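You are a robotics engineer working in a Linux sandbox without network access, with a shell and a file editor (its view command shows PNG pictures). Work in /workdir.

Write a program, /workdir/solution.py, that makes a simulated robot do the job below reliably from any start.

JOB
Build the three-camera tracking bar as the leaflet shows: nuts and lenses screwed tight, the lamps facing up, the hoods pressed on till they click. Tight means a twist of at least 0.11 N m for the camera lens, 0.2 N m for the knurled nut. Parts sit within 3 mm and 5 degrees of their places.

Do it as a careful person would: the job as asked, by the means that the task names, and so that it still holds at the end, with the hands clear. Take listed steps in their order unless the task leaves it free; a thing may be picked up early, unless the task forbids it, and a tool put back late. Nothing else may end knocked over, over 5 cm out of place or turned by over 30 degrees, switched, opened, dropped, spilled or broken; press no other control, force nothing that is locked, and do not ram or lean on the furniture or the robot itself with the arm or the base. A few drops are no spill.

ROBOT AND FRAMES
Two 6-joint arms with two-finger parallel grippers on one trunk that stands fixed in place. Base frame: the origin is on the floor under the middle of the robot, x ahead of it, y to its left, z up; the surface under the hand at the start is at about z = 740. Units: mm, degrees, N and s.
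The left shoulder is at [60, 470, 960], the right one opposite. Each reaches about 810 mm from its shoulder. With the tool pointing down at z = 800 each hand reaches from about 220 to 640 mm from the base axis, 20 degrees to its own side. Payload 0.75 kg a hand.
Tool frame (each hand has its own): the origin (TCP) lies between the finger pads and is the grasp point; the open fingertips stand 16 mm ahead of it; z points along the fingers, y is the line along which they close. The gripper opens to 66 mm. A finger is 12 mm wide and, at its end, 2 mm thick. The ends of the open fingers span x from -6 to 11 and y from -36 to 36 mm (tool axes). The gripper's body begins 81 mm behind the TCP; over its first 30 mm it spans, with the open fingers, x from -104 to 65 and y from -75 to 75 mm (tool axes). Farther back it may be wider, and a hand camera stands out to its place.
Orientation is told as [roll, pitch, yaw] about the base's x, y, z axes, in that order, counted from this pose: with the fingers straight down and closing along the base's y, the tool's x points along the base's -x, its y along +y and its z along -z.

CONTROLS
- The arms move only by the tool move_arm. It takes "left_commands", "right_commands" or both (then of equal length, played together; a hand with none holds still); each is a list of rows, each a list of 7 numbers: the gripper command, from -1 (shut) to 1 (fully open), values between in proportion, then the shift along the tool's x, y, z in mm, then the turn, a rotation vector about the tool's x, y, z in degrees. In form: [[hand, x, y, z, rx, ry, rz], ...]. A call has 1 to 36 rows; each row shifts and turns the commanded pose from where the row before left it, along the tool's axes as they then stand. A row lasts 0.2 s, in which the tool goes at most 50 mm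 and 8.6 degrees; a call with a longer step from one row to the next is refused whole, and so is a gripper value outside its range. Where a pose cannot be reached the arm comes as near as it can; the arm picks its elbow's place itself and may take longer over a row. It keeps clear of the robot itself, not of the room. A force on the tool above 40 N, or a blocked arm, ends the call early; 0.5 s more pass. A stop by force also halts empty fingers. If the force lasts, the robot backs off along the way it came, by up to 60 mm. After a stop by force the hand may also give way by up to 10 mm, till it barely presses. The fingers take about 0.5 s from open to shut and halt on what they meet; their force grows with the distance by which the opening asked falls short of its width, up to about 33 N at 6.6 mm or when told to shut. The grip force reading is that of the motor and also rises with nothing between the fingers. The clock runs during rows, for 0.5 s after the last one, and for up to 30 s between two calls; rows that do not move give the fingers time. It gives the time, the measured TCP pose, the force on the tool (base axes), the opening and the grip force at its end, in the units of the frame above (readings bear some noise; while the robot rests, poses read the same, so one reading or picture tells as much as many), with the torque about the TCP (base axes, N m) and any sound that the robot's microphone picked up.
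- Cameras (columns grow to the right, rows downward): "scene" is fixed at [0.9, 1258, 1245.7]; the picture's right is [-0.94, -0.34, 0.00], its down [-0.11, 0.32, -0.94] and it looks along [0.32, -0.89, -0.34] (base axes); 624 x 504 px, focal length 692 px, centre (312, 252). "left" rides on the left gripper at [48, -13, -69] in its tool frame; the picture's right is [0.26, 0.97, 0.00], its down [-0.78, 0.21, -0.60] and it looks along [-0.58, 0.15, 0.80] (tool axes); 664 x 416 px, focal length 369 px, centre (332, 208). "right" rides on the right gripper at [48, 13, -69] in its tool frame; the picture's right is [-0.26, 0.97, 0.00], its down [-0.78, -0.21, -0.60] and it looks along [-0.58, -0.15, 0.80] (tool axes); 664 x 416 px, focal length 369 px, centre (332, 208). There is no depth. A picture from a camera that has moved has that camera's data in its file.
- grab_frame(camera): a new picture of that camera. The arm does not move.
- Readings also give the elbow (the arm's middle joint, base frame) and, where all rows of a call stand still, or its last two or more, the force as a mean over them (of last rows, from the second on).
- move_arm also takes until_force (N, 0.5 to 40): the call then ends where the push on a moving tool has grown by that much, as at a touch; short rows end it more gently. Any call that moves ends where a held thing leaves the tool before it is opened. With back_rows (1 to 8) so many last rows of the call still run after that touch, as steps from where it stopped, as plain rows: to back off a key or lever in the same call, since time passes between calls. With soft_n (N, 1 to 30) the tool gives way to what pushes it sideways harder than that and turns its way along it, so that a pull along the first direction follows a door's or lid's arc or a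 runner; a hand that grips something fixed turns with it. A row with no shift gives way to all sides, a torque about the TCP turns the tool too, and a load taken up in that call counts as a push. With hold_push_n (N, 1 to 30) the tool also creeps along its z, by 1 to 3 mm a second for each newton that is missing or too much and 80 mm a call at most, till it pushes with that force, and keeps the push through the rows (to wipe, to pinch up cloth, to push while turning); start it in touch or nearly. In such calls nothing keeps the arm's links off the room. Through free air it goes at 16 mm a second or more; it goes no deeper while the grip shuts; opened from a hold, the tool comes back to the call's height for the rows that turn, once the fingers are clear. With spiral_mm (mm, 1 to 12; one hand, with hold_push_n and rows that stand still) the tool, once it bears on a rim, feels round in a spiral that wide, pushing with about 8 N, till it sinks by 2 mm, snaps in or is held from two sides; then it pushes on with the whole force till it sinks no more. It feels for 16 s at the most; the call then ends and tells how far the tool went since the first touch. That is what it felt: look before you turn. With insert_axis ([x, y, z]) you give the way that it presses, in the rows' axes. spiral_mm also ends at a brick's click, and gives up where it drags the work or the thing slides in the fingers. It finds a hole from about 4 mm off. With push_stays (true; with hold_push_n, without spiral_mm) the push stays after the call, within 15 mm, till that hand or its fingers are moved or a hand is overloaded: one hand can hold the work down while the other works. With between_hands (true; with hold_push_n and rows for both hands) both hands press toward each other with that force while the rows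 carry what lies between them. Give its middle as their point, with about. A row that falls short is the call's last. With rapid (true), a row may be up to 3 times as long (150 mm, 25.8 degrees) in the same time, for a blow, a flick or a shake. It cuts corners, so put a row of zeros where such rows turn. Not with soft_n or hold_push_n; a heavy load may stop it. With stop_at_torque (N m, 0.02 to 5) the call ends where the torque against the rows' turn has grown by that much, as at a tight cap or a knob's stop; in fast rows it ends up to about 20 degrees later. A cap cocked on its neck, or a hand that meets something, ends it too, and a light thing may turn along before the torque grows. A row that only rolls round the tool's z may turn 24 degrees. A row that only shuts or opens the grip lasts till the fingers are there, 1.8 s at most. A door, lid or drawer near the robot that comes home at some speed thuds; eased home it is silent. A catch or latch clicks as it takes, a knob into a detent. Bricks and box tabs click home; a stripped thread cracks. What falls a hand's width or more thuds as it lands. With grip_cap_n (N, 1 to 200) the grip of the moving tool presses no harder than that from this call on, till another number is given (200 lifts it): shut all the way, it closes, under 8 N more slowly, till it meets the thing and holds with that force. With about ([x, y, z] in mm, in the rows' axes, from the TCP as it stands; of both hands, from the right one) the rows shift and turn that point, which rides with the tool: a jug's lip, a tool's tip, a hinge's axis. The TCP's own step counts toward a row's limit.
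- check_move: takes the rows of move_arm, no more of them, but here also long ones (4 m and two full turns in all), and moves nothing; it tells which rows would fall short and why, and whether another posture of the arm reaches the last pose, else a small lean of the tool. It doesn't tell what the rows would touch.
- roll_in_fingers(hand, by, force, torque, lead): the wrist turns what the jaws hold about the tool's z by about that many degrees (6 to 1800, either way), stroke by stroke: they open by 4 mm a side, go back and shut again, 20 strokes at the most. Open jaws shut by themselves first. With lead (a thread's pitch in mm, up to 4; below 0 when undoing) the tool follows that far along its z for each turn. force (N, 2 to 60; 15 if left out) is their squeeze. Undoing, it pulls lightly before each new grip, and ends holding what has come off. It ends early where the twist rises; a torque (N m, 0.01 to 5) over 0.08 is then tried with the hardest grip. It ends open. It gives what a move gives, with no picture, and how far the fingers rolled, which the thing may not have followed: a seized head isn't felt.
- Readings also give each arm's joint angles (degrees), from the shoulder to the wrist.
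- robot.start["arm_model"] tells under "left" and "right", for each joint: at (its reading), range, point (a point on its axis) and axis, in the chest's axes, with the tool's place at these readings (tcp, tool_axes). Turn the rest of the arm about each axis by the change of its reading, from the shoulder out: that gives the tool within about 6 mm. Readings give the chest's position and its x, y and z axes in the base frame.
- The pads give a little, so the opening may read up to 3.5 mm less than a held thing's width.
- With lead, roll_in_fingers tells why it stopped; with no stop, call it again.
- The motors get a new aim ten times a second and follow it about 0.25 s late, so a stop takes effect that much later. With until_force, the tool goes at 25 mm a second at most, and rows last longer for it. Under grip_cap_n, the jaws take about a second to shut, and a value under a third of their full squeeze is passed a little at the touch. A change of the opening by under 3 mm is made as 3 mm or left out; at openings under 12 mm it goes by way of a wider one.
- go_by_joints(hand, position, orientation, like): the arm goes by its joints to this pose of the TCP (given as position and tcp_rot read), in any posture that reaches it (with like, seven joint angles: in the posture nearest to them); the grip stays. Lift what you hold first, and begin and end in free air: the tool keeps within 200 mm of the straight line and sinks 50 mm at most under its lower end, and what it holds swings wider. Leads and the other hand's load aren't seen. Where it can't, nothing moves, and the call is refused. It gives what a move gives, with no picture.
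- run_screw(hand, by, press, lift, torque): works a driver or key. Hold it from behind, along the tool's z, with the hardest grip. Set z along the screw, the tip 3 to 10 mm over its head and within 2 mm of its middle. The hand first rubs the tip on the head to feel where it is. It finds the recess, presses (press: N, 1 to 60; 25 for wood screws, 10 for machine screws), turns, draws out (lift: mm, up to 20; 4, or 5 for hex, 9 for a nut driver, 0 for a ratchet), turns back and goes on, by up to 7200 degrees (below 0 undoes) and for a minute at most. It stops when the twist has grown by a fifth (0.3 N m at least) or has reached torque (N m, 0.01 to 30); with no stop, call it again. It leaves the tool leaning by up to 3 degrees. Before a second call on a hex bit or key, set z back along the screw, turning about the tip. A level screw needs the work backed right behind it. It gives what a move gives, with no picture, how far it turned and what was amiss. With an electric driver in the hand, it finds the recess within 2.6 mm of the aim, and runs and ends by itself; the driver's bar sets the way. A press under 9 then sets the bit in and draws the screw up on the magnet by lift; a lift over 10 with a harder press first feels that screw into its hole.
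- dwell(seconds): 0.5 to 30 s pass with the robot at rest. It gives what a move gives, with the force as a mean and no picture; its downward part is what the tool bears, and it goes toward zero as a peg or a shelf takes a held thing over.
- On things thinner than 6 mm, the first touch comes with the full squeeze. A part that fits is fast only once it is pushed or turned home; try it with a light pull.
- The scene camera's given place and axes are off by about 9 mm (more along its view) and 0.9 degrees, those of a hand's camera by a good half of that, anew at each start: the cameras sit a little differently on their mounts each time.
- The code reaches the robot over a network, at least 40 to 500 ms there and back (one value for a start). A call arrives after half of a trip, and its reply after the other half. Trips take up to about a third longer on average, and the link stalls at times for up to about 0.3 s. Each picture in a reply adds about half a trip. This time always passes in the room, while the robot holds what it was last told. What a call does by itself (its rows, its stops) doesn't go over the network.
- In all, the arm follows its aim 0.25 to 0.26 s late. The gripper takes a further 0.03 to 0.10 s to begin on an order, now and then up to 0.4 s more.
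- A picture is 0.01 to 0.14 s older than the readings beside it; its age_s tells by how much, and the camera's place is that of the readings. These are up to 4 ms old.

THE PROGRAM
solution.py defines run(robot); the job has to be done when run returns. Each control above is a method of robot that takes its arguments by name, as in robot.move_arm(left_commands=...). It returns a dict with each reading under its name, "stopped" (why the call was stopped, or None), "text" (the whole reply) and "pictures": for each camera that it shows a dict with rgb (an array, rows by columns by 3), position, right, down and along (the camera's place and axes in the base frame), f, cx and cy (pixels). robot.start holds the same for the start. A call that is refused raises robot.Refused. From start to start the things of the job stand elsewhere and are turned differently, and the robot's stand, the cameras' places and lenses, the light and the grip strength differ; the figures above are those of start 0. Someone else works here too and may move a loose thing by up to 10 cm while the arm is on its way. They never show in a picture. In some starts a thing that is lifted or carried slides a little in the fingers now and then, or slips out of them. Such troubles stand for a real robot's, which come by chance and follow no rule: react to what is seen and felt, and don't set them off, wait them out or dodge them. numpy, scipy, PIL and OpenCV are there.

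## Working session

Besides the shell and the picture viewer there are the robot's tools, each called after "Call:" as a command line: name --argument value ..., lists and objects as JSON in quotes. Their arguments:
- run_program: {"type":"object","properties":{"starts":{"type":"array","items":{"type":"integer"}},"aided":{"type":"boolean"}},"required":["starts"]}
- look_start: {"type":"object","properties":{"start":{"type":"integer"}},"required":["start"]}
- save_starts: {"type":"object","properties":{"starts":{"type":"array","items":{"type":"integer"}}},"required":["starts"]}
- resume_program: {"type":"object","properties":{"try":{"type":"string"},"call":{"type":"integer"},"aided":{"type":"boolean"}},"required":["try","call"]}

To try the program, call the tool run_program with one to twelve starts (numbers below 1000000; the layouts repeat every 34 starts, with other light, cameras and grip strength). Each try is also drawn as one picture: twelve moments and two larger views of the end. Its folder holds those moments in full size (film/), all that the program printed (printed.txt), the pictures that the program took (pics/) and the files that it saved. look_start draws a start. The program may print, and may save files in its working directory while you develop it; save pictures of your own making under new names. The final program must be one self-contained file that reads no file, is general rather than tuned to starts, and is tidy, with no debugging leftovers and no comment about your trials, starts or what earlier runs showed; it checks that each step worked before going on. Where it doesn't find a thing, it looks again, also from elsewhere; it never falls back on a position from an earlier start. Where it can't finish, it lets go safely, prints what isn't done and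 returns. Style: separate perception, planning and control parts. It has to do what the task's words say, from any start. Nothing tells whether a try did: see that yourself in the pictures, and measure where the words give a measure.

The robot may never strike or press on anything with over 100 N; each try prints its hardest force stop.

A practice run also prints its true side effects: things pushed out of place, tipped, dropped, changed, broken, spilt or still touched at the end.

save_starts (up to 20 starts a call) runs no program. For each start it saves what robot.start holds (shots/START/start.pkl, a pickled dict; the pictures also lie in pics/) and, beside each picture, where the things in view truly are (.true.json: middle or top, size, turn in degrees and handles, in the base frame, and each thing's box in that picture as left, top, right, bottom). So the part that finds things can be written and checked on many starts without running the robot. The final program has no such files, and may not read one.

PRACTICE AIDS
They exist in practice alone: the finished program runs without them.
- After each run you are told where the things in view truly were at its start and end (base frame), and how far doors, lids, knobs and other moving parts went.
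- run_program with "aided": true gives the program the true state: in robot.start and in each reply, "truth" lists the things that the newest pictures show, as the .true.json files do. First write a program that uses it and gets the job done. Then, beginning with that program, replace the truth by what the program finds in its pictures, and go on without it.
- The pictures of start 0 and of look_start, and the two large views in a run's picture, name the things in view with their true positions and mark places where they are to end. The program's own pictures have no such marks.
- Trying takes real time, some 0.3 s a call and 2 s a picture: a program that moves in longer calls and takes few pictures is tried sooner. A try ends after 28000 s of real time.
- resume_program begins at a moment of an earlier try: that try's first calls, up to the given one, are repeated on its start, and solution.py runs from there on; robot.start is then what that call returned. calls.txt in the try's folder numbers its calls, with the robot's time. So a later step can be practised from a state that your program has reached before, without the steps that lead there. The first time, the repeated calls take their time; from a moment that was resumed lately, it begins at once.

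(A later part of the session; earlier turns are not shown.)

```bash
cd /workdir; grep -h "passed its limit" runs/04[0-8]*/printed.txt runs/03[4-9]*/printed.txt | sort | uniq -c; grep -l "passed its limit" runs/0[34]*/out.txt; sed -n 1,150p src/i_skills.py
```

```text
      1 Trying anew: stopped in row 2 (left hand): the force on the tool passed its limit at 40 N (the readings are from after the stop); the commanded pose is now the measured one.
      1 Trying anew: stopped in row 3 (left hand): the force on the tool passed its limit at 40 N (the readings are from after the stop); the commanded pose is now the measured one.
      1 Trying anew: stopped in row 3 (right hand): the force on the tool passed its limit at 43 N (the readings are from after the stop); the commanded pose is now the measured one.
      1 Trying anew: stopped in row 5 (left hand): the force on the tool passed its limit at 40 N (the readings are from after the stop); the commanded pose is now the measured one.
      1 Trying anew: stopped in row 5 (left hand): the force on the tool passed its limit at 42 N (the readings are from after the stop); the commanded pose is now the measured one.
      2 Trying anew: stopped in row 5 (right hand): the force on the tool passed its limit at 41 N (the readings are from after the stop); the commanded pose is now the measured one.
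      1 Trying anew: stopped in row 5 (right hand): the force on the tool passed its limit at 43 N (the readings are from after the stop); the commanded pose is now the measured one.
      1 Trying anew: stopped in row 5 (right hand): the force on the tool passed its limit at 44 N (the readings are from after the stop); the commanded pose is now the measured one.
      2 Trying anew: stopped in row 6 (right hand): the force on the tool passed its limit at 40 N (the readings are from after the stop); the commanded pose is now the measured one.
      1 Trying anew: stopped in row 7 (left hand): the force on the tool passed its limit at 40 N (the readings are from after the stop); the commanded pose is now the measured one.
      2 Trying anew: stopped in row 7 (right hand): the force on the tool passed its limit at 40 N (the readings are from after the stop); the commanded pose is now the measured one.
      1 While taking the right hand away: stopped in row 6 (right hand): the force on the tool passed its limit at 49 N (the readings are from after the stop); the commanded pose is now the measured one.
runs/031_start3/out.txt
runs/033_start22/out.txt
runs/034_start39/out.txt
runs/034_start65/out.txt
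runs/035_start67/out.txt
runs/035_start74/out.txt
runs/035_start81/out.txt
runs/041_start222/out.txt
runs/041_start226/out.txt
from h_arm import *
# ======================================================================================
# Control: handling the parts, checked by sight and touch
# ======================================================================================

STROKE = 160.0           # of the wrist, either way, when screwing
CARRYING_SHIFT = 24.0    # in one row


class Skills:
    def __init__(self, rig, world, planner):
        self.rig, self.world, self.planner = rig, world, planner
        self.grasp = None            # of the part that is carried

    # Seeing

    @property
    def holder(self):
        return next((arm for arm in self.rig.arms if arm.load), None)

    def look(self, arm, *needed):
        """Brings the world up to date from a picture, which has to show the needed things."""
        self.check_load()
        picture, holder = arm.look(), self.holder
        load = holder and holder.load
        if load:
            load.pose = holder.pose @ holder.held
            if holder is arm or load in needed:
                self.measure_load(holder, picture, 0.6 if holder is arm else 3)
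        self.world.notice(picture, load)
        for thing in needed:
            if not (thing.fresh and thing in self.world.things):
                if thing in self.world.things and thing is not load:
                    self.world.lose(thing)
                raise Setback(f"the {thing.kind.name} is not seen where it should be")

    def measure_load(self, arm, picture, play):
        """Finds how the part sits in the fingers, in which it may have slid or swung; play is the doubt across them."""
        part, tool, fits = arm.load, arm.pose, []
        hiders = self.world.in_front(picture, part)
        for mm, degrees, slide in ((2.5, 5, 0), (6, 15, 10)):
            fits.append(sight(picture, part.shape, part.pose, spread((mm, play, mm), (1, degrees, 1)),
                              tool[:3, :3], slide, hiders))
            if fits[-1].support > 0.85:
                break
        fit = max(fits, key=lambda fit: fit.support)
        part.fresh = fit.support > GOOD_SUPPORT
        if part.fresh:
            part.pose, arm.held = fit.pose, inverse(tool) @ fit.pose

    def check_load(self):
        arm = self.holder
        if arm and arm.opening < self.grasp.width - 8:
            part, arm.load = arm.load, None
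            self.world.lose(part.at(arm.pose @ arm.held))
            raise Setback(f"the {part.kind.name} has slipped out of the fingers")

    # Getting about

    def travel(self, arm, goal):
        self.park(arm.other)
        self.go(arm, goal)

    def park(self, arm):
        if np.linalg.norm(arm.pose[:3, 3] - rest_pose(arm)[:3, 3]) > 40:
            self.go(arm, rest_pose(arm))

    def go(self, arm, goal):
        joints = arm.posture(goal)
        if joints is None:
            raise Setback("a pose is out of reach")
        postures = self.planner.route(arm, goal, joints, load_spheres(arm), arm.load)
        path = arm.line(arm.joints, arm.calibration.tool(postures[0])) if (postures[0] != arm.joints).any() else []
        for start, end in zip(postures, postures[1:]):
            path += arm.arc(start, end, CARRYING_SHIFT if arm.load else ROW_SHIFT)
        if rows_between(arm.calibration.tool(path[-1]), goal) > 0.02:
            path += arm.line(path[-1], goal, speed=25)
        arm.follow(path)
        self.check_load()

    def view(self, arm, tool):
        arm.grip = FULL_OPENING
        self.travel(arm, tool)
        self.look(arm)

    # Taking and leaving

    def take(self, grasp):
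        """Closes the fingers on a thing, and returns its pose in the tool frame."""
        arm, planned, name = grasp.arm, grasp.planned, grasp.thing.kind.name
        arm.grip = min(FULL_OPENING, grasp.opening + 10)
        self.travel(arm, planned @ shift(z=-STAND_OFF))
        self.look(arm, grasp.thing)
        tool = grasp.tool()
        if (rows_between(planned, tool, 20, 15) > 1 or arm.chain.stretch(tool) > MAX_STRETCH + 10
                or self.planner.room(tool, hand_spheres(arm, grasp.opening), grasp.thing) < 0.5):
            raise Setback(f"the {name} lies otherwise than planned for")
        arm.grip = grasp.opening
        over = moved(tool, max(0.0, 6.5 - grasp.tip) * Z)
        path = arm.line(arm.joints, tool @ shift(z=8 - STAND_OFF), speed=10)
        arm.follow(path + arm.line(path[-1], over, speed=10))
        arm.settle(over, 1.2, 4)
        arm.sink(tool, 3, 2)
        held = grasp.held_from(arm.pose)
        arm.close()
        if not -5 < arm.opening - grasp.width < 1.2 + abs(grasp.twist) / 2:
            self.let_go(arm)
            raise Setback(f"the fingers did not close on the {name} as they should")
        return held

    def make(self, move):
        grasp, arm = move.grasp, move.grasp.arm
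        held = self.take(grasp)
        if move.drags:
            return self.drag(arm, grasp.thing, held, move.tool @ grasp.held)
        arm.load, arm.held, arm.jams, self.grasp = grasp.thing, held, 0, grasp
        arm.glide(moved(arm.pose, 30 * Z), speed=15)
        if move.slot:
            return self.insert(arm, move.slot, move.tool[:3, :3])
        return self.put_down(arm, move.tool)

    def let_go(self, arm):
        arm.relax()
        arm.open_to(max(arm.opening + 16, 46))
        if arm.load:
            arm.load.pose, arm.load = arm.pose @ arm.held, None
        arm.glide(arm.pose @ shift(z=-STAND_OFF), speed=20)

    def put_down(self, arm, tool):
        """Sets the part on the table under this pose, if it and the opening fingers are seen to have room there.

        A light push also lays it flat.
        """
        part, spheres = arm.load, hand_spheres(arm, self.grasp.opening)
        spot = part.at(tool @ arm.held).middle
        for pose in self.planner.approaches(arm, tool):
            self.travel(arm, pose)
            self.look(arm)
            tool = resting_tool(part, arm.held, tool[:3, :3], spot)
            if not self.planner.is_free(part.at(tool @ arm.held), 3) or self.planner.room(tool, spheres, part) < 0:
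                raise Setback(f"the place for the {part.kind.name} is not free")
        arm.glide(tool, speed=5, free=False)
        arm.press(3)
        self.let_go(arm)
        part.pose = part.settled()
        self.look(arm)

    def drag(self, arm, thing, held, goal):
        arm.haul(goal @ inverse(held))
        self.world.place(thing, arm.pose @ held)
```

```bash
cd /workdir; cmp solution.py backup/solution_c15a.py && echo same
```

```text
same
```

Call:
run_program --starts '[404,405,406,407,408,409,410,411,412,413,414,415]' --aided false

```text
start 404: the program ran to its end; ended at 2197 s after 1163 calls; force stops 0; side effects: none; picture: runs/050_start404/film.png
truly, at the start (base frame, mm): tracker chassis middle [459.0, 24.0, 770.0], turned -91.0 degrees; tracker cover middle [590.0, 0.0, 758.0], turned -95.0 degrees; tracker camera middle [333.0, 338.0, 758.0], turned 24.0 degrees; lamp ring middle [357.0, -212.0, 745.0], turned -1.0 degrees; tracker camera middle [350.0, 155.0, 758.0], turned -173.0 degrees; lamp ring middle [661.0, -285.0, 745.0], turned 36.0 degrees; tracker camera middle [550.0, 480.0, 758.0], turned -48.0 degrees; lamp ring middle [397.0, -369.0, 745.0], turned 121.0 degrees; camera lens middle [556.0, 244.0, 754.0], turned -123.0 degrees; lens hood middle [312.0, -18.0, 758.0], turned 89.0 degrees; camera lens middle [349.0, 270.0, 754.0], turned 84.0 degrees; lens hood middle [480.0, -282.0, 758.0], turned 23.0 degrees; camera lens middle [492.0, 442.0, 754.0], turned -179.0 degrees; lens hood middle [743.0, -312.0, 758.0], turned 171.0 degrees; knurled nut middle [317.0, 78.0, 748.0], turned -73.0 degrees; knurled nut middle [302.0, 220.0, 748.0], turned -82.0 degrees
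truly, at the end (base frame, mm): tracker chassis middle [432.0, 40.0, 770.0], turned -86.0 degrees; tracker cover middle [432.0, 41.0, 769.0], turned -87.0 degrees; lamp ring middle [442.0, -120.0, 789.0], turned 37.0 degrees; lamp ring middle [431.0, 40.0, 789.0], turned 123.0 degrees; camera lens middle [432.0, 40.0, 798.0], turned 126.0 degrees; lens hood middle [423.0, 201.0, 802.0], turned 147.0 degrees; camera lens middle [442.0, -120.0, 798.0], turned 42.0 degrees; lens hood middle [432.0, 41.0, 802.0], turned 34.0 degrees; camera lens middle [422.0, 200.0, 798.0], turned 149.0 degrees; lens hood middle [442.0, -119.0, 802.0], turned 134.0 degrees; knurled nut middle [437.0, -40.0, 792.0], turned -75.0 degrees; knurled nut middle [427.0, 120.0, 792.0], turned -57.0 degrees
The tracking bar is built.

start 405: the program ran to its end; ended at 2469 s after 1305 calls; force stops 0; side effects: none; picture: runs/050_start405/film.png
truly, at the start (base frame, mm): tracker chassis middle [478.0, 56.0, 770.0], turned -92.0 degrees; tracker cover middle [605.0, 50.0, 758.0], turned -90.0 degrees; tracker camera middle [392.0, 184.0, 758.0], turned -92.0 degrees; lamp ring middle [489.0, -257.0, 745.0], turned 5.0 degrees; tracker camera middle [674.0, 192.0, 758.0], turned -126.0 degrees; lamp ring middle [560.0, -207.0, 745.0], turned 141.0 degrees; tracker camera middle [756.0, 330.0, 758.0], turned -2.0 degrees; lamp ring middle [656.0, -223.0, 745.0], turned 49.0 degrees; camera lens middle [360.0, 277.0, 754.0], turned -78.0 degrees; lens hood middle [375.0, -87.0, 758.0], turned 167.0 degrees; camera lens middle [628.0, 318.0, 754.0], turned -23.0 degrees; lens hood middle [408.0, -295.0, 758.0], turned -139.0 degrees; camera lens middle [468.0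, 376.0, 754.0], turned 38.0 degrees; lens hood middle [573.0, -354.0, 758.0], turned 104.0 degrees; knurled nut middle [539.0, 339.0, 748.0], turned 61.0 degrees; knurled nut middle [371.0, -21.0, 748.0], turned -90.0 degrees
truly, at the end (base frame, mm): tracker chassis middle [439.0, 33.0, 770.0], turned -90.0 degrees; tracker cover middle [440.0, 33.0, 769.0], turned -90.0 degrees; tracker camera middle [439.0, 34.0, 769.0], turned 0.0 degrees; lamp ring middle [439.0, 33.0, 789.0], turned 76.0 degrees; camera lens middle [438.0, -127.0, 798.0], turned 78.0 degrees; lens hood middle [440.0, 33.0, 802.0], turned 173.0 degrees; camera lens middle [439.0, 34.0, 798.0], turned -147.0 degrees; lens hood middle [440.0, 193.0, 802.0], turned -50.0 degrees; camera lens middle [439.0, 193.0, 798.0], turned 134.0 degrees; lens hood middle [439.0, -127.0, 802.0], turned 88.0 degrees; knurled nut middle [439.0, 113.0, 792.0], turned 54.0 degrees; knurled nut middle [439.0, -47.0, 792.0], turned 129.0 degrees
Trying anew: the lamp ring lies otherwise than planned for.
Trying anew: the lamp ring is not seen where it should be.
Trying anew: the open fingers did not get down round the part.
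The tracking bar is built.

start 406: the program ran to its end; ended at 2035 s after 1098 calls; force stops 0; side effects: none; picture: runs/050_start406/film.png
truly, at the start (base frame, mm): tracker chassis middle [469.0, 59.0, 770.0], turned -82.0 degrees; tracker cover middle [607.0, 106.0, 758.0], turned 89.0 degrees; tracker camera middle [488.0, 358.0, 758.0], turned -152.0 degrees; lamp ring middle [470.0, -303.0, 745.0], turned -113.0 degrees; tracker camera middle [342.0, 157.0, 758.0], turned 176.0 degrees; lamp ring middle [285.0, 41.0, 745.0], turned -164.0 degrees; tracker camera middle [317.0, 427.0, 758.0], turned 52.0 degrees; lamp ring middle [362.0, -42.0, 745.0], turned 143.0 degrees; camera lens middle [661.0, 402.0, 754.0], turned -158.0 degrees; lens hood middle [677.0, -189.0, 758.0], turned 21.0 degrees; camera lens middle [414.0, 436.0, 754.0], turned -123.0 degrees; lens hood middle [583.0, -256.0, 758.0], turned -141.0 degrees; camera lens middle [370.0, 331.0, 754.0], turned -85.0 degrees; lens hood middle [359.0, -372.0, 758.0], turned 163.0 degrees; knurled nut middle [373.0, 82.0, 748.0], turned 58.0 degrees; knurled nut middle [287.0, -20.0, 748.0], turned 51.0 degrees
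truly, at the end (base frame, mm): tracker chassis middle [425.0, 36.0, 770.0], turned -90.0 degrees; tracker cover middle [426.0, 35.0, 769.0], turned 90.0 degrees; tracker camera middle [426.0, 36.0, 769.0], turned -180.0 degrees; lamp ring middle [426.0, 36.0, 789.0], turned 173.0 degrees; camera lens middle [426.0, 36.0, 798.0], turned -165.0 degrees; lens hood middle [427.0, -125.0, 802.0], turned 1.0 degrees; camera lens middle [425.0, 195.0, 798.0], turned -154.0 degrees; lens hood middle [426.0, 35.0, 802.0], turned -125.0 degrees; camera lens middle [426.0, -124.0, 798.0], turned 22.0 degrees; lens hood middle [425.0, 195.0, 802.0], turned -93.0 degrees; knurled nut middle [425.0, 116.0, 792.0], turned 28.0 degrees; knurled nut middle [426.0, -44.0, 792.0], turned -27.0 degrees
Trying anew: the lamp ring lies otherwise than planned for.
The tracking bar is built.

start 407: the program ran to its end; ended at 2218 s after 1139 calls; force stops 0; side effects: none; picture: runs/050_start407/film.png
truly, at the start (base frame, mm): tracker chassis middle [472.0, -67.0, 770.0], turned -89.0 degrees; tracker cover middle [596.0, 36.0, 758.0], turned -98.0 degrees; tracker camera middle [379.0, 111.0, 758.0], turned -160.0 degrees; lamp ring middle [425.0, -483.0, 745.0], turned -25.0 degrees; tracker camera middle [639.0, 295.0, 758.0], turned 42.0 degrees; lamp ring middle [555.0, -526.0, 745.0], turned -44.0 degrees; tracker camera middle [363.0, 380.0, 758.0], turned -6.0 degrees; lamp ring middle [343.0, -306.0, 745.0], turned 121.0 degrees; camera lens middle [507.0, 370.0, 754.0], turned -101.0 degrees; lens hood middle [527.0, -361.0, 758.0], turned -69.0 degrees; camera lens middle [425.0, 192.0, 754.0], turned 20.0 degrees; lens hood middle [727.0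, -287.0, 758.0], turned 74.0 degrees; camera lens middle [363.0, 209.0, 754.0], turned 77.0 degrees; lens hood middle [696.0, -409.0, 758.0], turned 36.0 degrees; knurled nut middle [323.0, -225.0, 748.0], turned -169.0 degrees; knurled nut middle [404.0, -318.0, 748.0], turned -84.0 degrees
truly, at the end (base frame, mm): tracker chassis middle [447.0, -36.0, 770.0], turned -94.0 degrees; tracker cover middle [448.0, -37.0, 769.0], turned -94.0 degrees; lamp ring middle [458.0, 123.0, 789.0], turned -149.0 degrees; camera lens middle [458.0, 123.0, 798.0], turned -142.0 degrees; lens hood middle [458.0, 123.0, 802.0], turned 36.0 degrees; camera lens middle [447.0, -36.0, 798.0], turned 109.0 degrees; lens hood middle [448.0, -37.0, 802.0], turned 83.0 degrees; camera lens middle [437.0, -196.0, 798.0], turned 76.0 degrees; lens hood middle [438.0, -197.0, 802.0], turned 37.0 degrees; knurled nut middle [452.0, 44.0, 792.0], turned -180.0 degrees; knurled nut middle [442.0, -116.0, 792.0], turned -132.0 degrees
Trying anew: the nut is not seen where it should be.
The tracking bar is built.

start 408: the program ran to its end; ended at 2123 s after 1090 calls; force stops 0; side effects: none; picture: runs/050_start408/film.png
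truly, at the start (base frame, mm): tracker chassis middle [424.0, 107.0, 770.0], turned -91.0 degrees; tracker cover middle [542.0, 121.0, 758.0], turned 87.0 degrees; tracker camera middle [404.0, 373.0, 758.0], turned -39.0 degrees; lamp ring middle [590.0, -131.0, 745.0], turned 26.0 degrees; tracker camera middle [615.0, 406.0, 758.0], turned -26.0 degrees; lamp ring middle [282.0, -210.0, 745.0], turned 139.0 degrees; tracker camera middle [643.0, 161.0, 758.0], turned 141.0 degrees; lamp ring middle [421.0, -179.0, 745.0], turned -154.0 degrees; camera lens middle [515.0, 409.0, 754.0], turned -10.0 degrees; lens hood middle [327.0, -50.0, 758.0], turned 59.0 degrees; camera lens middle [327.0, 534.0, 754.0], turned 178.0 degrees; lens hood middle [522.0, -312.0, 758.0], turned 26.0 degrees; camera lens middle [324.0, 156.0, 754.0], turned -124.0 degrees; lens hood middle [385.0, -335.0, 758.0], turned -90.0 degrees; knurled nut middle [299.0, 30.0, 748.0], turned 46.0 degrees; knurled nut middle [341.0, 329.0, 748.0], turned -160.0 degrees
truly, at the end (base frame, mm): tracker chassis middle [423.0, 109.0, 770.0], turned -91.0 degrees; tracker cover middle [422.0, 110.0, 769.0], turned 89.0 degrees; lamp ring middle [423.0, 109.0, 789.0], turned 115.0 degrees; camera lens middle [423.0, 110.0, 798.0], turned 139.0 degrees; lens hood middle [425.0, 270.0, 802.0], turned 119.0 degrees; camera lens middle [425.0, 270.0, 798.0], turned -162.0 degrees; lens hood middle [420.0, -50.0, 802.0], turned 12.0 degrees; camera lens middle [421.0, -50.0, 798.0], turned 143.0 degrees; lens hood middle [422.0, 110.0, 802.0], turned -1.0 degrees; knurled nut middle [424.0, 189.0, 792.0], turned 87.0 degrees; knurled nut middle [422.0, 29.0, 792.0], turned -164.0 degrees
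Trying anew: stopped in row 7 (left hand): the held thing left the tool; the commanded pose is now the measured one.
While getting the left hand clear: the camera has slipped out of the fingers.
The tracking bar is built.

start 409: the program ran to its end; ended at 1962 s after 1031 calls; force stops 0; side effects: none; picture: runs/050_start409/film.png
truly, at the start (base frame, mm): tracker chassis middle [430.0, -24.0, 770.0], turned -91.0 degrees; tracker cover middle [533.0, 4.0, 758.0], turned 93.0 degrees; tracker camera middle [294.0, 303.0, 758.0], turned 65.0 degrees; lamp ring middle [340.0, -247.0, 745.0], turned -158.0 degrees; tracker camera middle [685.0, 316.0, 758.0], turned 69.0 degrees; lamp ring middle [290.0, -92.0, 745.0], turned 21.0 degrees; tracker camera middle [514.0, 350.0, 758.0], turned 76.0 degrees; lamp ring middle [329.0, -458.0, 745.0], turned 159.0 degrees; camera lens middle [348.0, 163.0, 754.0], turned -177.0 degrees; lens hood middle [621.0, -133.0, 758.0], turned 94.0 degrees; camera lens middle [397.0, 375.0, 754.0], turned -71.0 degrees; lens hood middle [603.0, -469.0, 758.0], turned -46.0 degrees; camera lens middle [402.0, 238.0, 754.0], turned -166.0 degrees; lens hood middle [370.0, -343.0, 758.0], turned -180.0 degrees; knurled nut middle [327.0, 28.0, 748.0], turned 32.0 degrees; knurled nut middle [604.0, 140.0, 748.0], turned -89.0 degrees
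truly, at the end (base frame, mm): tracker chassis middle [429.0, -27.0, 770.0], turned -91.0 degrees; tracker cover middle [429.0, -27.0, 769.0], turned 89.0 degrees; lamp ring middle [433.0, 133.0, 789.0], turned 97.0 degrees; camera lens middle [424.0, -187.0, 798.0], turned 39.0 degrees; lens hood middle [433.0, 133.0, 802.0], turned -176.0 degrees; camera lens middle [432.0, 133.0, 798.0], turned 133.0 degrees; lens hood middle [429.0, -27.0, 802.0], turned -51.0 degrees; camera lens middle [429.0, -27.0, 798.0], turned 38.0 degrees; lens hood middle [425.0, -187.0, 802.0], turned 149.0 degrees; knurled nut middle [427.0, -107.0, 792.0], turned -61.0 degrees; knurled nut middle [430.0, 53.0, 792.0], turned -93.0 degrees
The tracking bar is built.

start 410: the program ran to its end; ended at 2264 s after 1118 calls; force stops 0; side effects: none; picture: runs/050_start410/film.png
truly, at the start (base frame, mm): tracker chassis middle [455.0, -57.0, 770.0], turned -95.0 degrees; tracker cover middle [555.0, -50.0, 758.0], turned -90.0 degrees; tracker camera middle [283.0, 220.0, 758.0], turned 180.0 degrees; lamp ring middle [320.0, -294.0, 745.0], turned -156.0 degrees; tracker camera middle [675.0, 205.0, 758.0], turned -179.0 degrees; lamp ring middle [314.0, -165.0, 745.0], turned -58.0 degrees; tracker camera middle [462.0, 283.0, 758.0], turned 131.0 degrees; lamp ring middle [495.0, -541.0, 745.0], turned 177.0 degrees; camera lens middle [346.0, 429.0, 754.0], turned -119.0 degrees; lens hood middle [378.0, -428.0, 758.0], turned -35.0 degrees; camera lens middle [465.0, 208.0, 754.0], turned 37.0 degrees; lens hood middle [404.0, -314.0, 758.0], turned -93.0 degrees; camera lens middle [535.0, 225.0, 754.0], turned 106.0 degrees; lens hood middle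 [509.0, -342.0, 758.0], turned -46.0 degrees; knurled nut middle [311.0, 89.0, 748.0], turned 1.0 degrees; knurled nut middle [631.0, 133.0, 748.0], turned -100.0 degrees
truly, at the end (base frame, mm): tracker chassis middle [426.0, -41.0, 770.0], turned -89.0 degrees; tracker cover middle [426.0, -40.0, 769.0], turned -89.0 degrees; tracker camera middle [422.0, 120.0, 769.0], turned -179.0 degrees; lamp ring middle [422.0, 120.0, 789.0], turned 16.0 degrees; lamp ring middle [426.0, -41.0, 789.0], turned -166.0 degrees; camera lens middle [422.0, 120.0, 798.0], turned 132.0 degrees; lens hood middle [429.0, -200.0, 802.0], turned -51.0 degrees; lens hood middle [423.0, 120.0, 802.0], turned -3.0 degrees; camera lens middle [426.0, -40.0, 798.0], turned 42.0 degrees; lens hood middle [426.0, -40.0, 802.0], turned -61.0 degrees; knurled nut middle [424.0, 39.0, 792.0], turned -107.0 degrees
Trying anew: the camera is not seen where it should be.
The tracking bar is built.

start 411: the program ran to its end; ended at 2256 s after 1143 calls; force stops 0; side effects: none; picture: runs/050_start411/film.png
truly, at the start (base frame, mm): tracker chassis middle [459.0, 32.0, 770.0], turned -91.0 degrees; tracker cover middle [551.0, 30.0, 758.0], turned -89.0 degrees; tracker camera middle [576.0, 362.0, 758.0], turned 145.0 degrees; lamp ring middle [346.0, -263.0, 745.0], turned 83.0 degrees; tracker camera middle [311.0, 25.0, 758.0], turned -66.0 degrees; lamp ring middle [345.0, -193.0, 745.0], turned 98.0 degrees; tracker camera middle [288.0, 318.0, 758.0], turned 86.0 degrees; lamp ring middle [364.0, -93.0, 745.0], turned -179.0 degrees; camera lens middle [377.0, 114.0, 754.0], turned 42.0 degrees; lens hood middle [463.0, -399.0, 758.0], turned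 -76.0 degrees; camera lens middle [441.0, 455.0, 754.0], turned 14.0 degrees; lens hood middle [569.0, -392.0, 758.0], turned 172.0 degrees; camera lens middle [354.0, 219.0, 754.0], turned 151.0 degrees; lens hood middle [343.0, -373.0, 758.0], turned 11.0 degrees; knurled nut middle [295.0, 208.0, 748.0], turned 159.0 degrees; knurled nut middle [653.0, -161.0, 748.0], turned 45.0 degrees
truly, at the end (base frame, mm): tracker chassis middle [440.0, 38.0, 770.0], turned -88.0 degrees; tracker cover middle [441.0, 38.0, 769.0], turned -88.0 degrees; lamp ring middle [441.0, 39.0, 789.0], turned 116.0 degrees; camera lens middle [436.0, 198.0, 798.0], turned -128.0 degrees; lens hood middle [441.0, 38.0, 802.0], turned -47.0 degrees; camera lens middle [441.0, 38.0, 798.0], turned 125.0 degrees; lens hood middle [446.0, -122.0, 802.0], turned 157.0 degrees; lens hood middle [436.0, 198.0, 802.0], turned 115.0 degrees; knurled nut middle [443.0, -42.0, 792.0], turned 152.0 degrees; knurled nut middle [438.0, 118.0, 792.0], turned 85.0 degrees
Trying anew: the lens lies otherwise than planned for.
Trying anew: the open fingers did not get down round the part.
The tracking bar is built.

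start 412: the program ran to its end; ended at 2275 s after 1142 calls; force stops 0; side effects: none; picture: runs/050_start412/film.png
truly, at the start (base frame, mm): tracker chassis middle [440.0, -58.0, 770.0], turned 94.0 degrees; tracker cover middle [570.0, -98.0, 758.0], turned -93.0 degrees; tracker camera middle [280.0, 52.0, 758.0], turned 62.0 degrees; lamp ring middle [283.0, -352.0, 745.0], turned -24.0 degrees; tracker camera middle [405.0, 202.0, 758.0], turned -83.0 degrees; lamp ring middle [657.0, -378.0, 745.0], turned -172.0 degrees; tracker camera middle [532.0, 155.0, 758.0], turned -87.0 degrees; lamp ring middle [502.0, -472.0, 745.0], turned 43.0 degrees; camera lens middle [295.0, 153.0, 754.0], turned -9.0 degrees; lens hood middle [539.0, -371.0, 758.0], turned -161.0 degrees; camera lens middle [286.0, -84.0, 754.0], turned 89.0 degrees; lens hood middle [420.0, -607.0, 758.0], turned -3.0 degrees; camera lens middle [459.0, 237.0, 754.0], turned -85.0 degrees; lens hood middle [301.0, -528.0, 758.0], turned -75.0 degrees; knurled nut middle [454.0, -379.0, 748.0], turned 152.0 degrees; knurled nut middle [421.0, -313.0, 748.0], turned 138.0 degrees
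truly, at the end (base frame, mm): tracker chassis middle [424.0, -41.0, 770.0], turned 89.0 degrees; tracker cover middle [424.0, -41.0, 769.0], turned -91.0 degrees; lamp ring middle [427.0, 119.0, 789.0], turned 72.0 degrees; camera lens middle [424.0, -42.0, 798.0], turned 19.0 degrees; lens hood middle [427.0, 119.0, 802.0], turned -57.0 degrees; lens hood middle [424.0, -41.0, 802.0], turned 11.0 degrees; camera lens middle [427.0, 119.0, 798.0], turned -19.0 degrees; lens hood middle [422.0, -201.0, 802.0], turned -59.0 degrees; knurled nut middle [423.0, -121.0, 792.0], turned 105.0 degrees; knurled nut middle [426.0, 39.0, 792.0], turned 107.0 degrees
Trying anew: the camera is not seen where it should be.
Trying anew: stopped in row 15 (left hand): the held thing left the tool; the commanded pose is now the measured one.
While getting the left hand clear: the camera has slipped out of the fingers.
Trying anew: stopped in row 7 (left hand): the held thing left the tool; the commanded pose is now the measured one.
While getting the left hand clear: the lens has slipped out of the fingers.
The tracking bar is built.

start 413: the program ran to its end; ended at 2397 s after 1145 calls; force stops 0; side effects: none; picture: runs/050_start413/film.png
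truly, at the start (base frame, mm): tracker chassis middle [480.0, 50.0, 770.0], turned -90.0 degrees; tracker cover middle [598.0, 129.0, 758.0], turned 87.0 degrees; tracker camera middle [583.0, 389.0, 758.0], turned 6.0 degrees; lamp ring middle [315.0, -216.0, 745.0], turned 109.0 degrees; tracker camera middle [341.0, 41.0, 758.0], turned 57.0 degrees; lamp ring middle [429.0, -253.0, 745.0], turned 32.0 degrees; tracker camera middle [400.0, 197.0, 758.0], turned 167.0 degrees; lamp ring middle [371.0, -354.0, 745.0], turned -30.0 degrees; camera lens middle [306.0, 287.0, 754.0], turned -180.0 degrees; lens hood middle [382.0, -125.0, 758.0], turned -147.0 degrees; camera lens middle [672.0, 94.0, 754.0], turned -86.0 degrees; lens hood middle [637.0, -151.0, 758.0], turned 169.0 degrees; camera lens middle [419.0, 341.0, 754.0], turned 33.0 degrees; lens hood middle [612.0, -323.0, 758.0], turned 130.0 degrees; knurled nut middle [367.0, 117.0, 748.0], turned 69.0 degrees; knurled nut middle [362.0, 285.0, 748.0], turned -94.0 degrees
truly, at the end (base frame, mm): tracker chassis middle [450.0, 41.0, 770.0], turned -93.0 degrees; tracker cover middle [451.0, 40.0, 769.0], turned 87.0 degrees; lamp ring middle [451.0, 41.0, 791.0], turned 47.0 degrees; lens hood middle [451.0, 40.0, 802.0], turned -143.0 degrees; camera lens middle [451.0, 41.0, 798.0], turned -173.0 degrees; lens hood middle [459.0, 199.0, 802.0], turned -101.0 degrees; camera lens middle [458.0, 200.0, 798.0], turned -156.0 degrees; lens hood middle [444.0, -120.0, 802.0], turned 115.0 degrees; knurled nut middle [446.0, -39.0, 792.0], turned 51.0 degrees; knurled nut middle [454.0, 121.0, 792.0], turned -93.0 degrees
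Trying anew: the lens lies otherwise than planned for.
The tracking bar is built.

start 414: the program ran to its end; ended at 2303 s after 1142 calls; force stops 0; side effects: none; picture: runs/050_start414/film.png
truly, at the start (base frame, mm): tracker chassis middle [469.0, 35.0, 770.0], turned -89.0 degrees; tracker cover middle [622.0, 33.0, 758.0], turned -81.0 degrees; tracker camera middle [362.0, 494.0, 758.0], turned 92.0 degrees; lamp ring middle [341.0, -206.0, 745.0], turned -59.0 degrees; tracker camera middle [462.0, 381.0, 758.0], turned 14.0 degrees; lamp ring middle [546.0, -260.0, 745.0], turned 85.0 degrees; tracker camera middle [323.0, 295.0, 758.0], turned -47.0 degrees; lamp ring middle [563.0, -358.0, 745.0], turned -77.0 degrees; camera lens middle [482.0, 305.0, 754.0], turned -156.0 degrees; lens hood middle [357.0, -316.0, 758.0], turned 24.0 degrees; camera lens middle [558.0, 349.0, 754.0], turned -11.0 degrees; lens hood middle [730.0, -240.0, 758.0], turned 35.0 degrees; camera lens middle [616.0, 288.0, 754.0], turned 156.0 degrees; lens hood middle [651.0, -403.0, 758.0], turned 45.0 degrees; knurled nut middle [349.0, -96.0, 748.0], turned 118.0 degrees; knurled nut middle [370.0, 47.0, 748.0], turned 123.0 degrees
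truly, at the end (base frame, mm): tracker chassis middle [438.0, 34.0, 770.0], turned -91.0 degrees; tracker cover middle [439.0, 33.0, 769.0], turned -91.0 degrees; tracker camera middle [438.0, 33.0, 769.0], turned -1.0 degrees; lamp ring middle [438.0, 32.0, 789.0], turned 99.0 degrees; lamp ring middle [435.0, -127.0, 789.0], turned -93.0 degrees; lens hood middle [441.0, 193.0, 802.0], turned 115.0 degrees; camera lens middle [441.0, 193.0, 798.0], turned 167.0 degrees; lens hood middle [436.0, -127.0, 802.0], turned 50.0 degrees; camera lens middle [438.0, 33.0, 798.0], turned 154.0 degrees; lens hood middle [439.0, 33.0, 802.0], turned 89.0 degrees; knurled nut middle [437.0, -46.0, 792.0], turned 41.0 degrees; knurled nut middle [439.0, 114.0, 792.0], turned 121.0 degrees
Trying anew: the camera is not seen where it should be.
Trying anew: the open fingers did not get down round the part.
The tracking bar is built.

start 415: the program ran to its end; ended at 2030 s after 1058 calls; force stops 0; side effects: none; picture: runs/050_start415/film.png
truly, at the start (base frame, mm): tracker chassis middle [446.0, 2.0, 770.0], turned -89.0 degrees; tracker cover middle [580.0, -20.0, 758.0], turned -80.0 degrees; tracker camera middle [432.0, 291.0, 758.0], turned -6.0 degrees; lamp ring middle [375.0, -279.0, 745.0], turned 67.0 degrees; tracker camera middle [493.0, 358.0, 758.0], turned 99.0 degrees; lamp ring middle [362.0, 16.0, 745.0], turned 179.0 degrees; tracker camera middle [351.0, 168.0, 758.0], turned -111.0 degrees; lamp ring middle [332.0, -397.0, 745.0], turned 57.0 degrees; camera lens middle [564.0, 411.0, 754.0], turned 148.0 degrees; lens hood middle [527.0, -347.0, 758.0], turned 97.0 degrees; camera lens middle [535.0, 266.0, 754.0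], turned 143.0 degrees; lens hood middle [620.0, -296.0, 758.0], turned 141.0 degrees; camera lens middle [346.0, 318.0, 754.0], turned -21.0 degrees; lens hood middle [323.0, -483.0, 758.0], turned -109.0 degrees; knurled nut middle [295.0, -12.0, 748.0], turned 74.0 degrees; knurled nut middle [361.0, -195.0, 748.0], turned 151.0 degrees
truly, at the end (base frame, mm): tracker chassis middle [431.0, -38.0, 770.0], turned -89.0 degrees; tracker cover middle [432.0, -37.0, 769.0], turned -89.0 degrees; tracker camera middle [427.0, 123.0, 769.0], turned 91.0 degrees; lamp ring middle [427.0, 123.0, 789.0], turned 180.0 degrees; camera lens middle [431.0, -37.0, 798.0], turned 44.0 degrees; lens hood middle [428.0, 123.0, 802.0], turned -161.0 degrees; camera lens middle [435.0, -198.0, 798.0], turned 102.0 degrees; lens hood middle [432.0, -37.0, 802.0], turned 124.0 degrees; camera lens middle [427.0, 123.0, 798.0], turned -140.0 degrees; lens hood middle [436.0, -197.0, 802.0], turned -110.0 degrees; knurled nut middle [429.0, 42.0, 792.0], turned 105.0 degrees; knurled nut middle [433.0, -118.0, 792.0], turned 88.0 degrees
Trying anew: the lens is not seen where it should be.
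Trying anew: the lamp ring lies otherwise than planned for.
The tracking bar is built.
```

```bash
cd /workdir; python dev/n2.py 050; sed -n 150,347p src/i_skills.py; sed -n 1,76p src/g_plan.py
```

```text
        self.world.place(thing, arm.pose @ held)
        self.let_go(arm)
        self.look(arm)

    # Fitting

    def insert(self, arm, slot, rotation):
        """Brings the part over its slot by sight, lowers it in, and lets go once it is seen to be in.

        The cover hides the chassis from the hand that holds it, so the other hand watches.
        """
        part, bar, watcher = arm.load, self.world.bar, arm

        def tool(height):
            return slot.tool(bar, arm.held, rotation, height)

        if not self.world.has_bar:
            raise Setback("the chassis is not where it was")
        if part.kind.long:
            watcher = arm.other
            self.go(watcher, self.planner.watching_view(watcher))
            self.look(watcher, bar)
        self.go(arm, tool(slot.approach))
        for _ in range(4):
            self.align(arm, watcher, slot, tool)
            self.lower(arm, slot, tool)
            self.look(watcher, bar, part)
            if slot.holds(bar, part):
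                slot.filled += 1
                self.let_go(arm)
                return self.look(watcher, bar, part)
            arm.relax()
            arm.glide(moved(arm.pose, max(8, slot.entry + 14 - slot.height_of(bar, part)) * Z), speed=6)
        raise Setback(f"the {part.kind.name} does not go in")

    def align(self, arm, watcher, slot, tool):
        """Brings the part to a little over its entry, till a picture shows it there."""
        part, bar = arm.load, self.world.bar
        spheres = hand_spheres(arm, self.grasp.opening)
        for attempt in range(4):
            self.look(watcher, bar, part)
            goal = tool(slot.entry + 7)
            if arm.posture(goal) is None or self.planner.room(tool(slot.landing), spheres[spheres[:, 2] < 8], part) < 0:
                raise Setback(f"the {part.kind.name} sits too askew in the fingers")
            gap = np.abs(carry(goal @ arm.held, part.shape.points) - carry(part.pose, part.shape.points)).max(0)
            if attempt and gap[:2].max() < 1.5 and gap[2] < 5:
                return
            arm.settle(goal, 0.8)

    def lower(self, arm, slot, tool):
        """Lowers the part, in short strides past its entry and then to its landing, and wiggles it if it is held up.

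        A collar is too low to be felt as a hold-up, so what goes in or round one is always wiggled.
        """
        force, lever = (8, 200) if arm.load.kind.long else (4, 40)
        for height, stride in ((max(slot.entry - 4, slot.landing), 3), (slot.landing, 10)):
            radii = [1.5, 2.5]
            while not arm.sink(tool(height), stride, force):
                if not radii:
                    return
                arm.wiggle(tool(height), 3, radii.pop(0), lever)
        if slot.kind in ON_COLLAR:
            arm.wiggle(tool(slot.landing), 3, 2.3, lever)
        arm.press(4)

    def fasten(self, part, slot):
        """Screws or presses home a part that rests in its slot, with the hand upright over it."""
        arm, bar = self.planner.server(slot), self.world.bar
        over = slot.pose(bar, slot.grip + 42)[:3, 3]
        arm.grip = min(FULL_OPENING, part.kind.width + 20)
        self.travel(arm, frame(hand_axes(bearing(arm, over)), over))
        self.look(arm, bar, part)
        if np.linalg.norm(part.middle[:2] - slot.pose(bar)[:2, 3]) > 8:
            slot.turned = 0.0
        if not slot.holds(bar, part):
            raise Setback(f"the {part.kind.name} does not rest in its place")
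        if slot.turns:
            self.descend(arm, self.upright_over(arm, part, slot, 0), 24)
            self.screw(arm, part, slot)
        else:
            self.descend(arm, self.upright_over(arm, part, slot, PAD_MIDDLE), 30)
            self.click(arm, part, slot)
        self.let_go(arm)
        part.pose = moved(part.pose, (slot.seat - slot.height_of(bar, part)) * Z)
        self.look(arm, bar, part)
        if slot.height_of(bar, part) > slot.seat + 3:
            raise Setback(f"the {part.kind.name} is not home")

    def descend(self, arm, tool, height):
        """Takes the open fingers down round a part, once they are well centred at that height over it."""
        arm.settle(moved(tool, height * Z), 1.5, 4)
        if np.linalg.norm(arm.gap(tool)[:2]) < 3.5:
            arm.glide(tool, speed=6)
        if np.linalg.norm(arm.gap(tool)[:3]) > 7:
            arm.glide(moved(arm.pose, 30 * Z), speed=10)
            raise Setback("the open fingers did not get down round the part")

    def upright_over(self, arm, part, slot, pad):
        """The tool's pose, upright and rolled as it is now, with the part's axis at that x between the pads."""
        rotation = turn_between(arm.pose[:3, 2], -Z) @ arm.pose[:3, :3]
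        return frame(rotation, (*part.middle[:2], TABLE + slot.grip)) @ shift(x=-pad)

    def grip_upright(self, arm, part, slot, pad, force):
        """Closes the fingers on a part in its slot."""
        arm.settle(self.upright_over(arm, part, slot, pad), 0.8, 3)
        arm.close(force)
        if abs(arm.opening - part.kind.width + 1) > 3:
            raise Setback(f"the fingers did not close on the {part.kind.name} as they should")

    def click(self, arm, part, slot):
        """Centres a hood on its collar and presses ever harder, till it clicks or the fingers slide down it."""
        self.grip_upright(arm, part, slot, PAD_MIDDLE, FULL_GRIP)
        centred = moved(arm.pose, (slot.pose(self.world.bar)[:3, 3] - part.middle) * (1, 1, 0))
        arm.wiggle(centred, 4, 2, 40)
        for force in (8, 15, 21, 27, 32):
            if not self.rig.clicked and arm.gap(centred)[2] < 7:
                arm.press(force)
        if not self.rig.clicked:
            raise Setback(f"the {part.kind.name} did not click")

    def screw(self, arm, part, slot):
        """Runs the part down in light strokes, feels on for where it binds, and tightens it.

        The wrist's own friction changes with its angle, so the tightening is first gone through with the hand open.
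        """
        opening, friction, bound = arm.grip, None, slot.turned > 0
        for stroke in range(int(2 * slot.turns) + 12):
            free = 360 * (slot.turns - slot.turned)
            light = free > 20 and not bound
            arm.roll_to(-STROKE)
            if bound and friction is None:
                friction = np.array(list(self.twists(arm)))
                arm.roll_to(-STROKE)
            if (bound or stroke % 3 == 0) and not (self.world.confirm(arm.look(), part) and part.fresh):
                raise Setback(f"the {part.kind.name} is not seen on the bar")
            self.grip_upright(arm, part, slot, *((1.5, 20) if light else (PAD_MIDDLE, FULL_GRIP)))
            arm.press(3)
            twist = 0.0
            if bound:
                twist = self.tighten(arm, slot, friction)
                bound = twist > 0.5 * slot.twist + 0.03
            elif light:
                bound = arm.roll_to(min(STROKE, free - STROKE), 16, stop_at_torque=0.12)
            else:
                self.feel_on(arm)
                bound = True
            slot.turned += (arm.roll + STROKE) / 360
            if twist > 1.2 * slot.twist:
                if slot.turned > 0.8 * slot.turns:
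                    return
                self.undo(arm, part, slot, opening)
                raise Setback(f"the {part.kind.name} got tight too soon")
            arm.relax()
            arm.open_to(opening)
        slot.turned = 0.0
        raise Setback(f"the {part.kind.name} does not get tight")

    def feel_on(self, arm):
        """Rolls on in steps till the twist rises or the fingers begin to slide off."""
        width, place = arm.opening, arm.pose[:3, 3]
        for angle in range(12, 170, 12):
            if (arm.roll_to(angle - STROKE) or arm.twist > 0.27 or arm.opening < width - 2
                    or np.linalg.norm(arm.pose[:2, 3] - place[:2]) > 4):
                return

    def undo(self, arm, part, slot, opening):
        """Backs a part off its thread again."""
        for _ in range(int(slot.turned * 180 / STROKE + 1.2)):
            arm.relax()
            arm.open_to(opening)
            arm.roll_to(STROKE)
            self.grip_upright(arm, part, slot, PAD_MIDDLE, FULL_GRIP)
            arm.roll_to(-STROKE, 16)
        slot.turned = 0.0

    def twists(self, arm):
        """Rolls on from the start of a stroke in small steps, and gives the twist after each."""
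        for angle in range(4, 37, 4):
            if arm.roll_to(angle - STROKE):
                return
            yield arm.twist

    def tighten(self, arm, slot, friction):
        """Turns on till the twist is well over what is asked or the grip gives. Returns the twist reached."""
        width, twists = arm.opening, [0.0, 0.0, 0.0]
        for twist, idle in zip(self.twists(arm), friction):
            twists.append(twist - idle)
            if np.mean(twists[-3:]) > 1.4 * slot.twist + 0.04 or arm.opening < width - 2:
                break
        return np.convolve(twists, np.ones(3) / 3, "valid").max()

    def recover(self, arm):
        """Gets a hand clear after a setback. A part that it carries stays in it, unless that is stuck fast."""
        if arm.load and arm.jams < 2:
            self.check_load()
            arm.relax()
        elif arm.grip == 0:
            self.let_go(arm)
from f_world import *
# ======================================================================================
# Planning: the leaflet's steps
# ======================================================================================


class Slot:
    """The place of one part on the bar.

    Heights are those of the part's foot over the chassis's: at approach it is clear of everything, at
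    entry it meets its counterpart, at landing (or up to slack higher) it rests under a light push, and
    at seat it is home. Seen that low and no farther aside than leeway, it can only be in the slot.
    A part that has to be screwed or pressed home is gripped for it with the TCP at the height grip.
    A threaded one runs freely for so many turns, and then needs that twist.
    """

    def __init__(self, kind, x, approach, entry, landing, seat, slack=2.8, leeway=7.0, grip=None, turns=0.0, twist=0.0):
        self.kind, self.x, self.grip, self.turns, self.twist = kind, x, grip, turns, twist
        self.approach, self.entry, self.landing, self.seat = approach, entry, landing, seat
        self.slack, self.leeway = slack, leeway
        self.filled = 0              # how often a part has been put in
        self.turned = 0.0            # how many turns a part has been screwed on

    def pose(self, bar, height=0.0):
        return bar.pose @ shift(self.x, 0, height)

    def tool(self, bar, held, rotation, height):
        """The tool's pose, turned about as given, that has the held part over the slot at this height."""
        goal, period = self.pose(bar, height), self.kind.period
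        part = goal[:3, :3].T @ rotation @ held[:3, :3]
        part = turn_between(part[:, 2], Z) @ part
        if period:
            part = turn_about(Z, round(heading(part[:, 0]) / period) * period)
        return goal @ frame(part) @ inverse(held)

    def height_of(self, bar, part):
        return (inverse(self.pose(bar)) @ part.pose)[2, 3]

    def holds(self, bar, part):
        """Whether the part has gone in as far as a push takes it."""
        pose, period = inverse(self.pose(bar)) @ part.pose, self.kind.period
        askew = max(angle_between(pose[:3, 2], Z), abs(wrap(heading(pose[:3, 0]), period)) if period else 0)
        aside, high = np.linalg.norm(pose[:2, 3]), pose[2, 3] - self.landing
        if part.kind is not self.kind:
            return False
        if self.turned:
            return aside < 25 and askew < 20
        return aside < self.leeway and askew < (1.2 if part.kind.long else 5) and high < self.slack

    def perches(self, bar, part):
        """Whether a ring has one side up on the cover's collar. Sight may err here, so it is put in four times at most."""
        pose = inverse(self.pose(bar)) @ part.pose
        highest = pose[2, 3] + RING.width / 2 * np.linalg.norm(pose[:2, 2])
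        return part.kind is RING and self.filled < 4 and highest > self.seat + 3.4


def leaflet():
    """The slots of each step, in the order of building."""
    return [[Slot(CAMERA, x, 40, 19.7, 11, 11) for x in STATIONS],
            [Slot(COVER, 0, 78, 30, 11, 11)],
            [Slot(NUT, x, 80, 60, 51, 44, slack=4.5, grip=67.5, turns=6.0, twist=0.2) for x in STUDS],
            [Slot(LENS, x, 68, 48, 44, 41, leeway=4.5, grip=69, turns=2.9, twist=0.11) for x in STATIONS],
            [Slot(RING, x, 95, 75, 45, 44, slack=4) for x in STATIONS],
            [Slot(HOOD, x, 92, 54, 46, 44, grip=75) for x in STATIONS]]


# ======================================================================================
# Planning: grasps, places, routes and views
# ======================================================================================

FULL_OPENING = 66.0
PAD_MIDDLE = 3.5                     # along the tool's x
MAX_STRETCH = 585.0                  # of the arm, from shoulder to wrist
BACK, BACK_SLOPE = 690.0, 0.4        # the leaflet and its carton stand behind this, leaning back
TRUNK = Box((364, 1400), 0, 820)     # the robot keeps its hands out of this
STAND_OFF = 45.0                     # how far the hand stays back to look at a thing
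```

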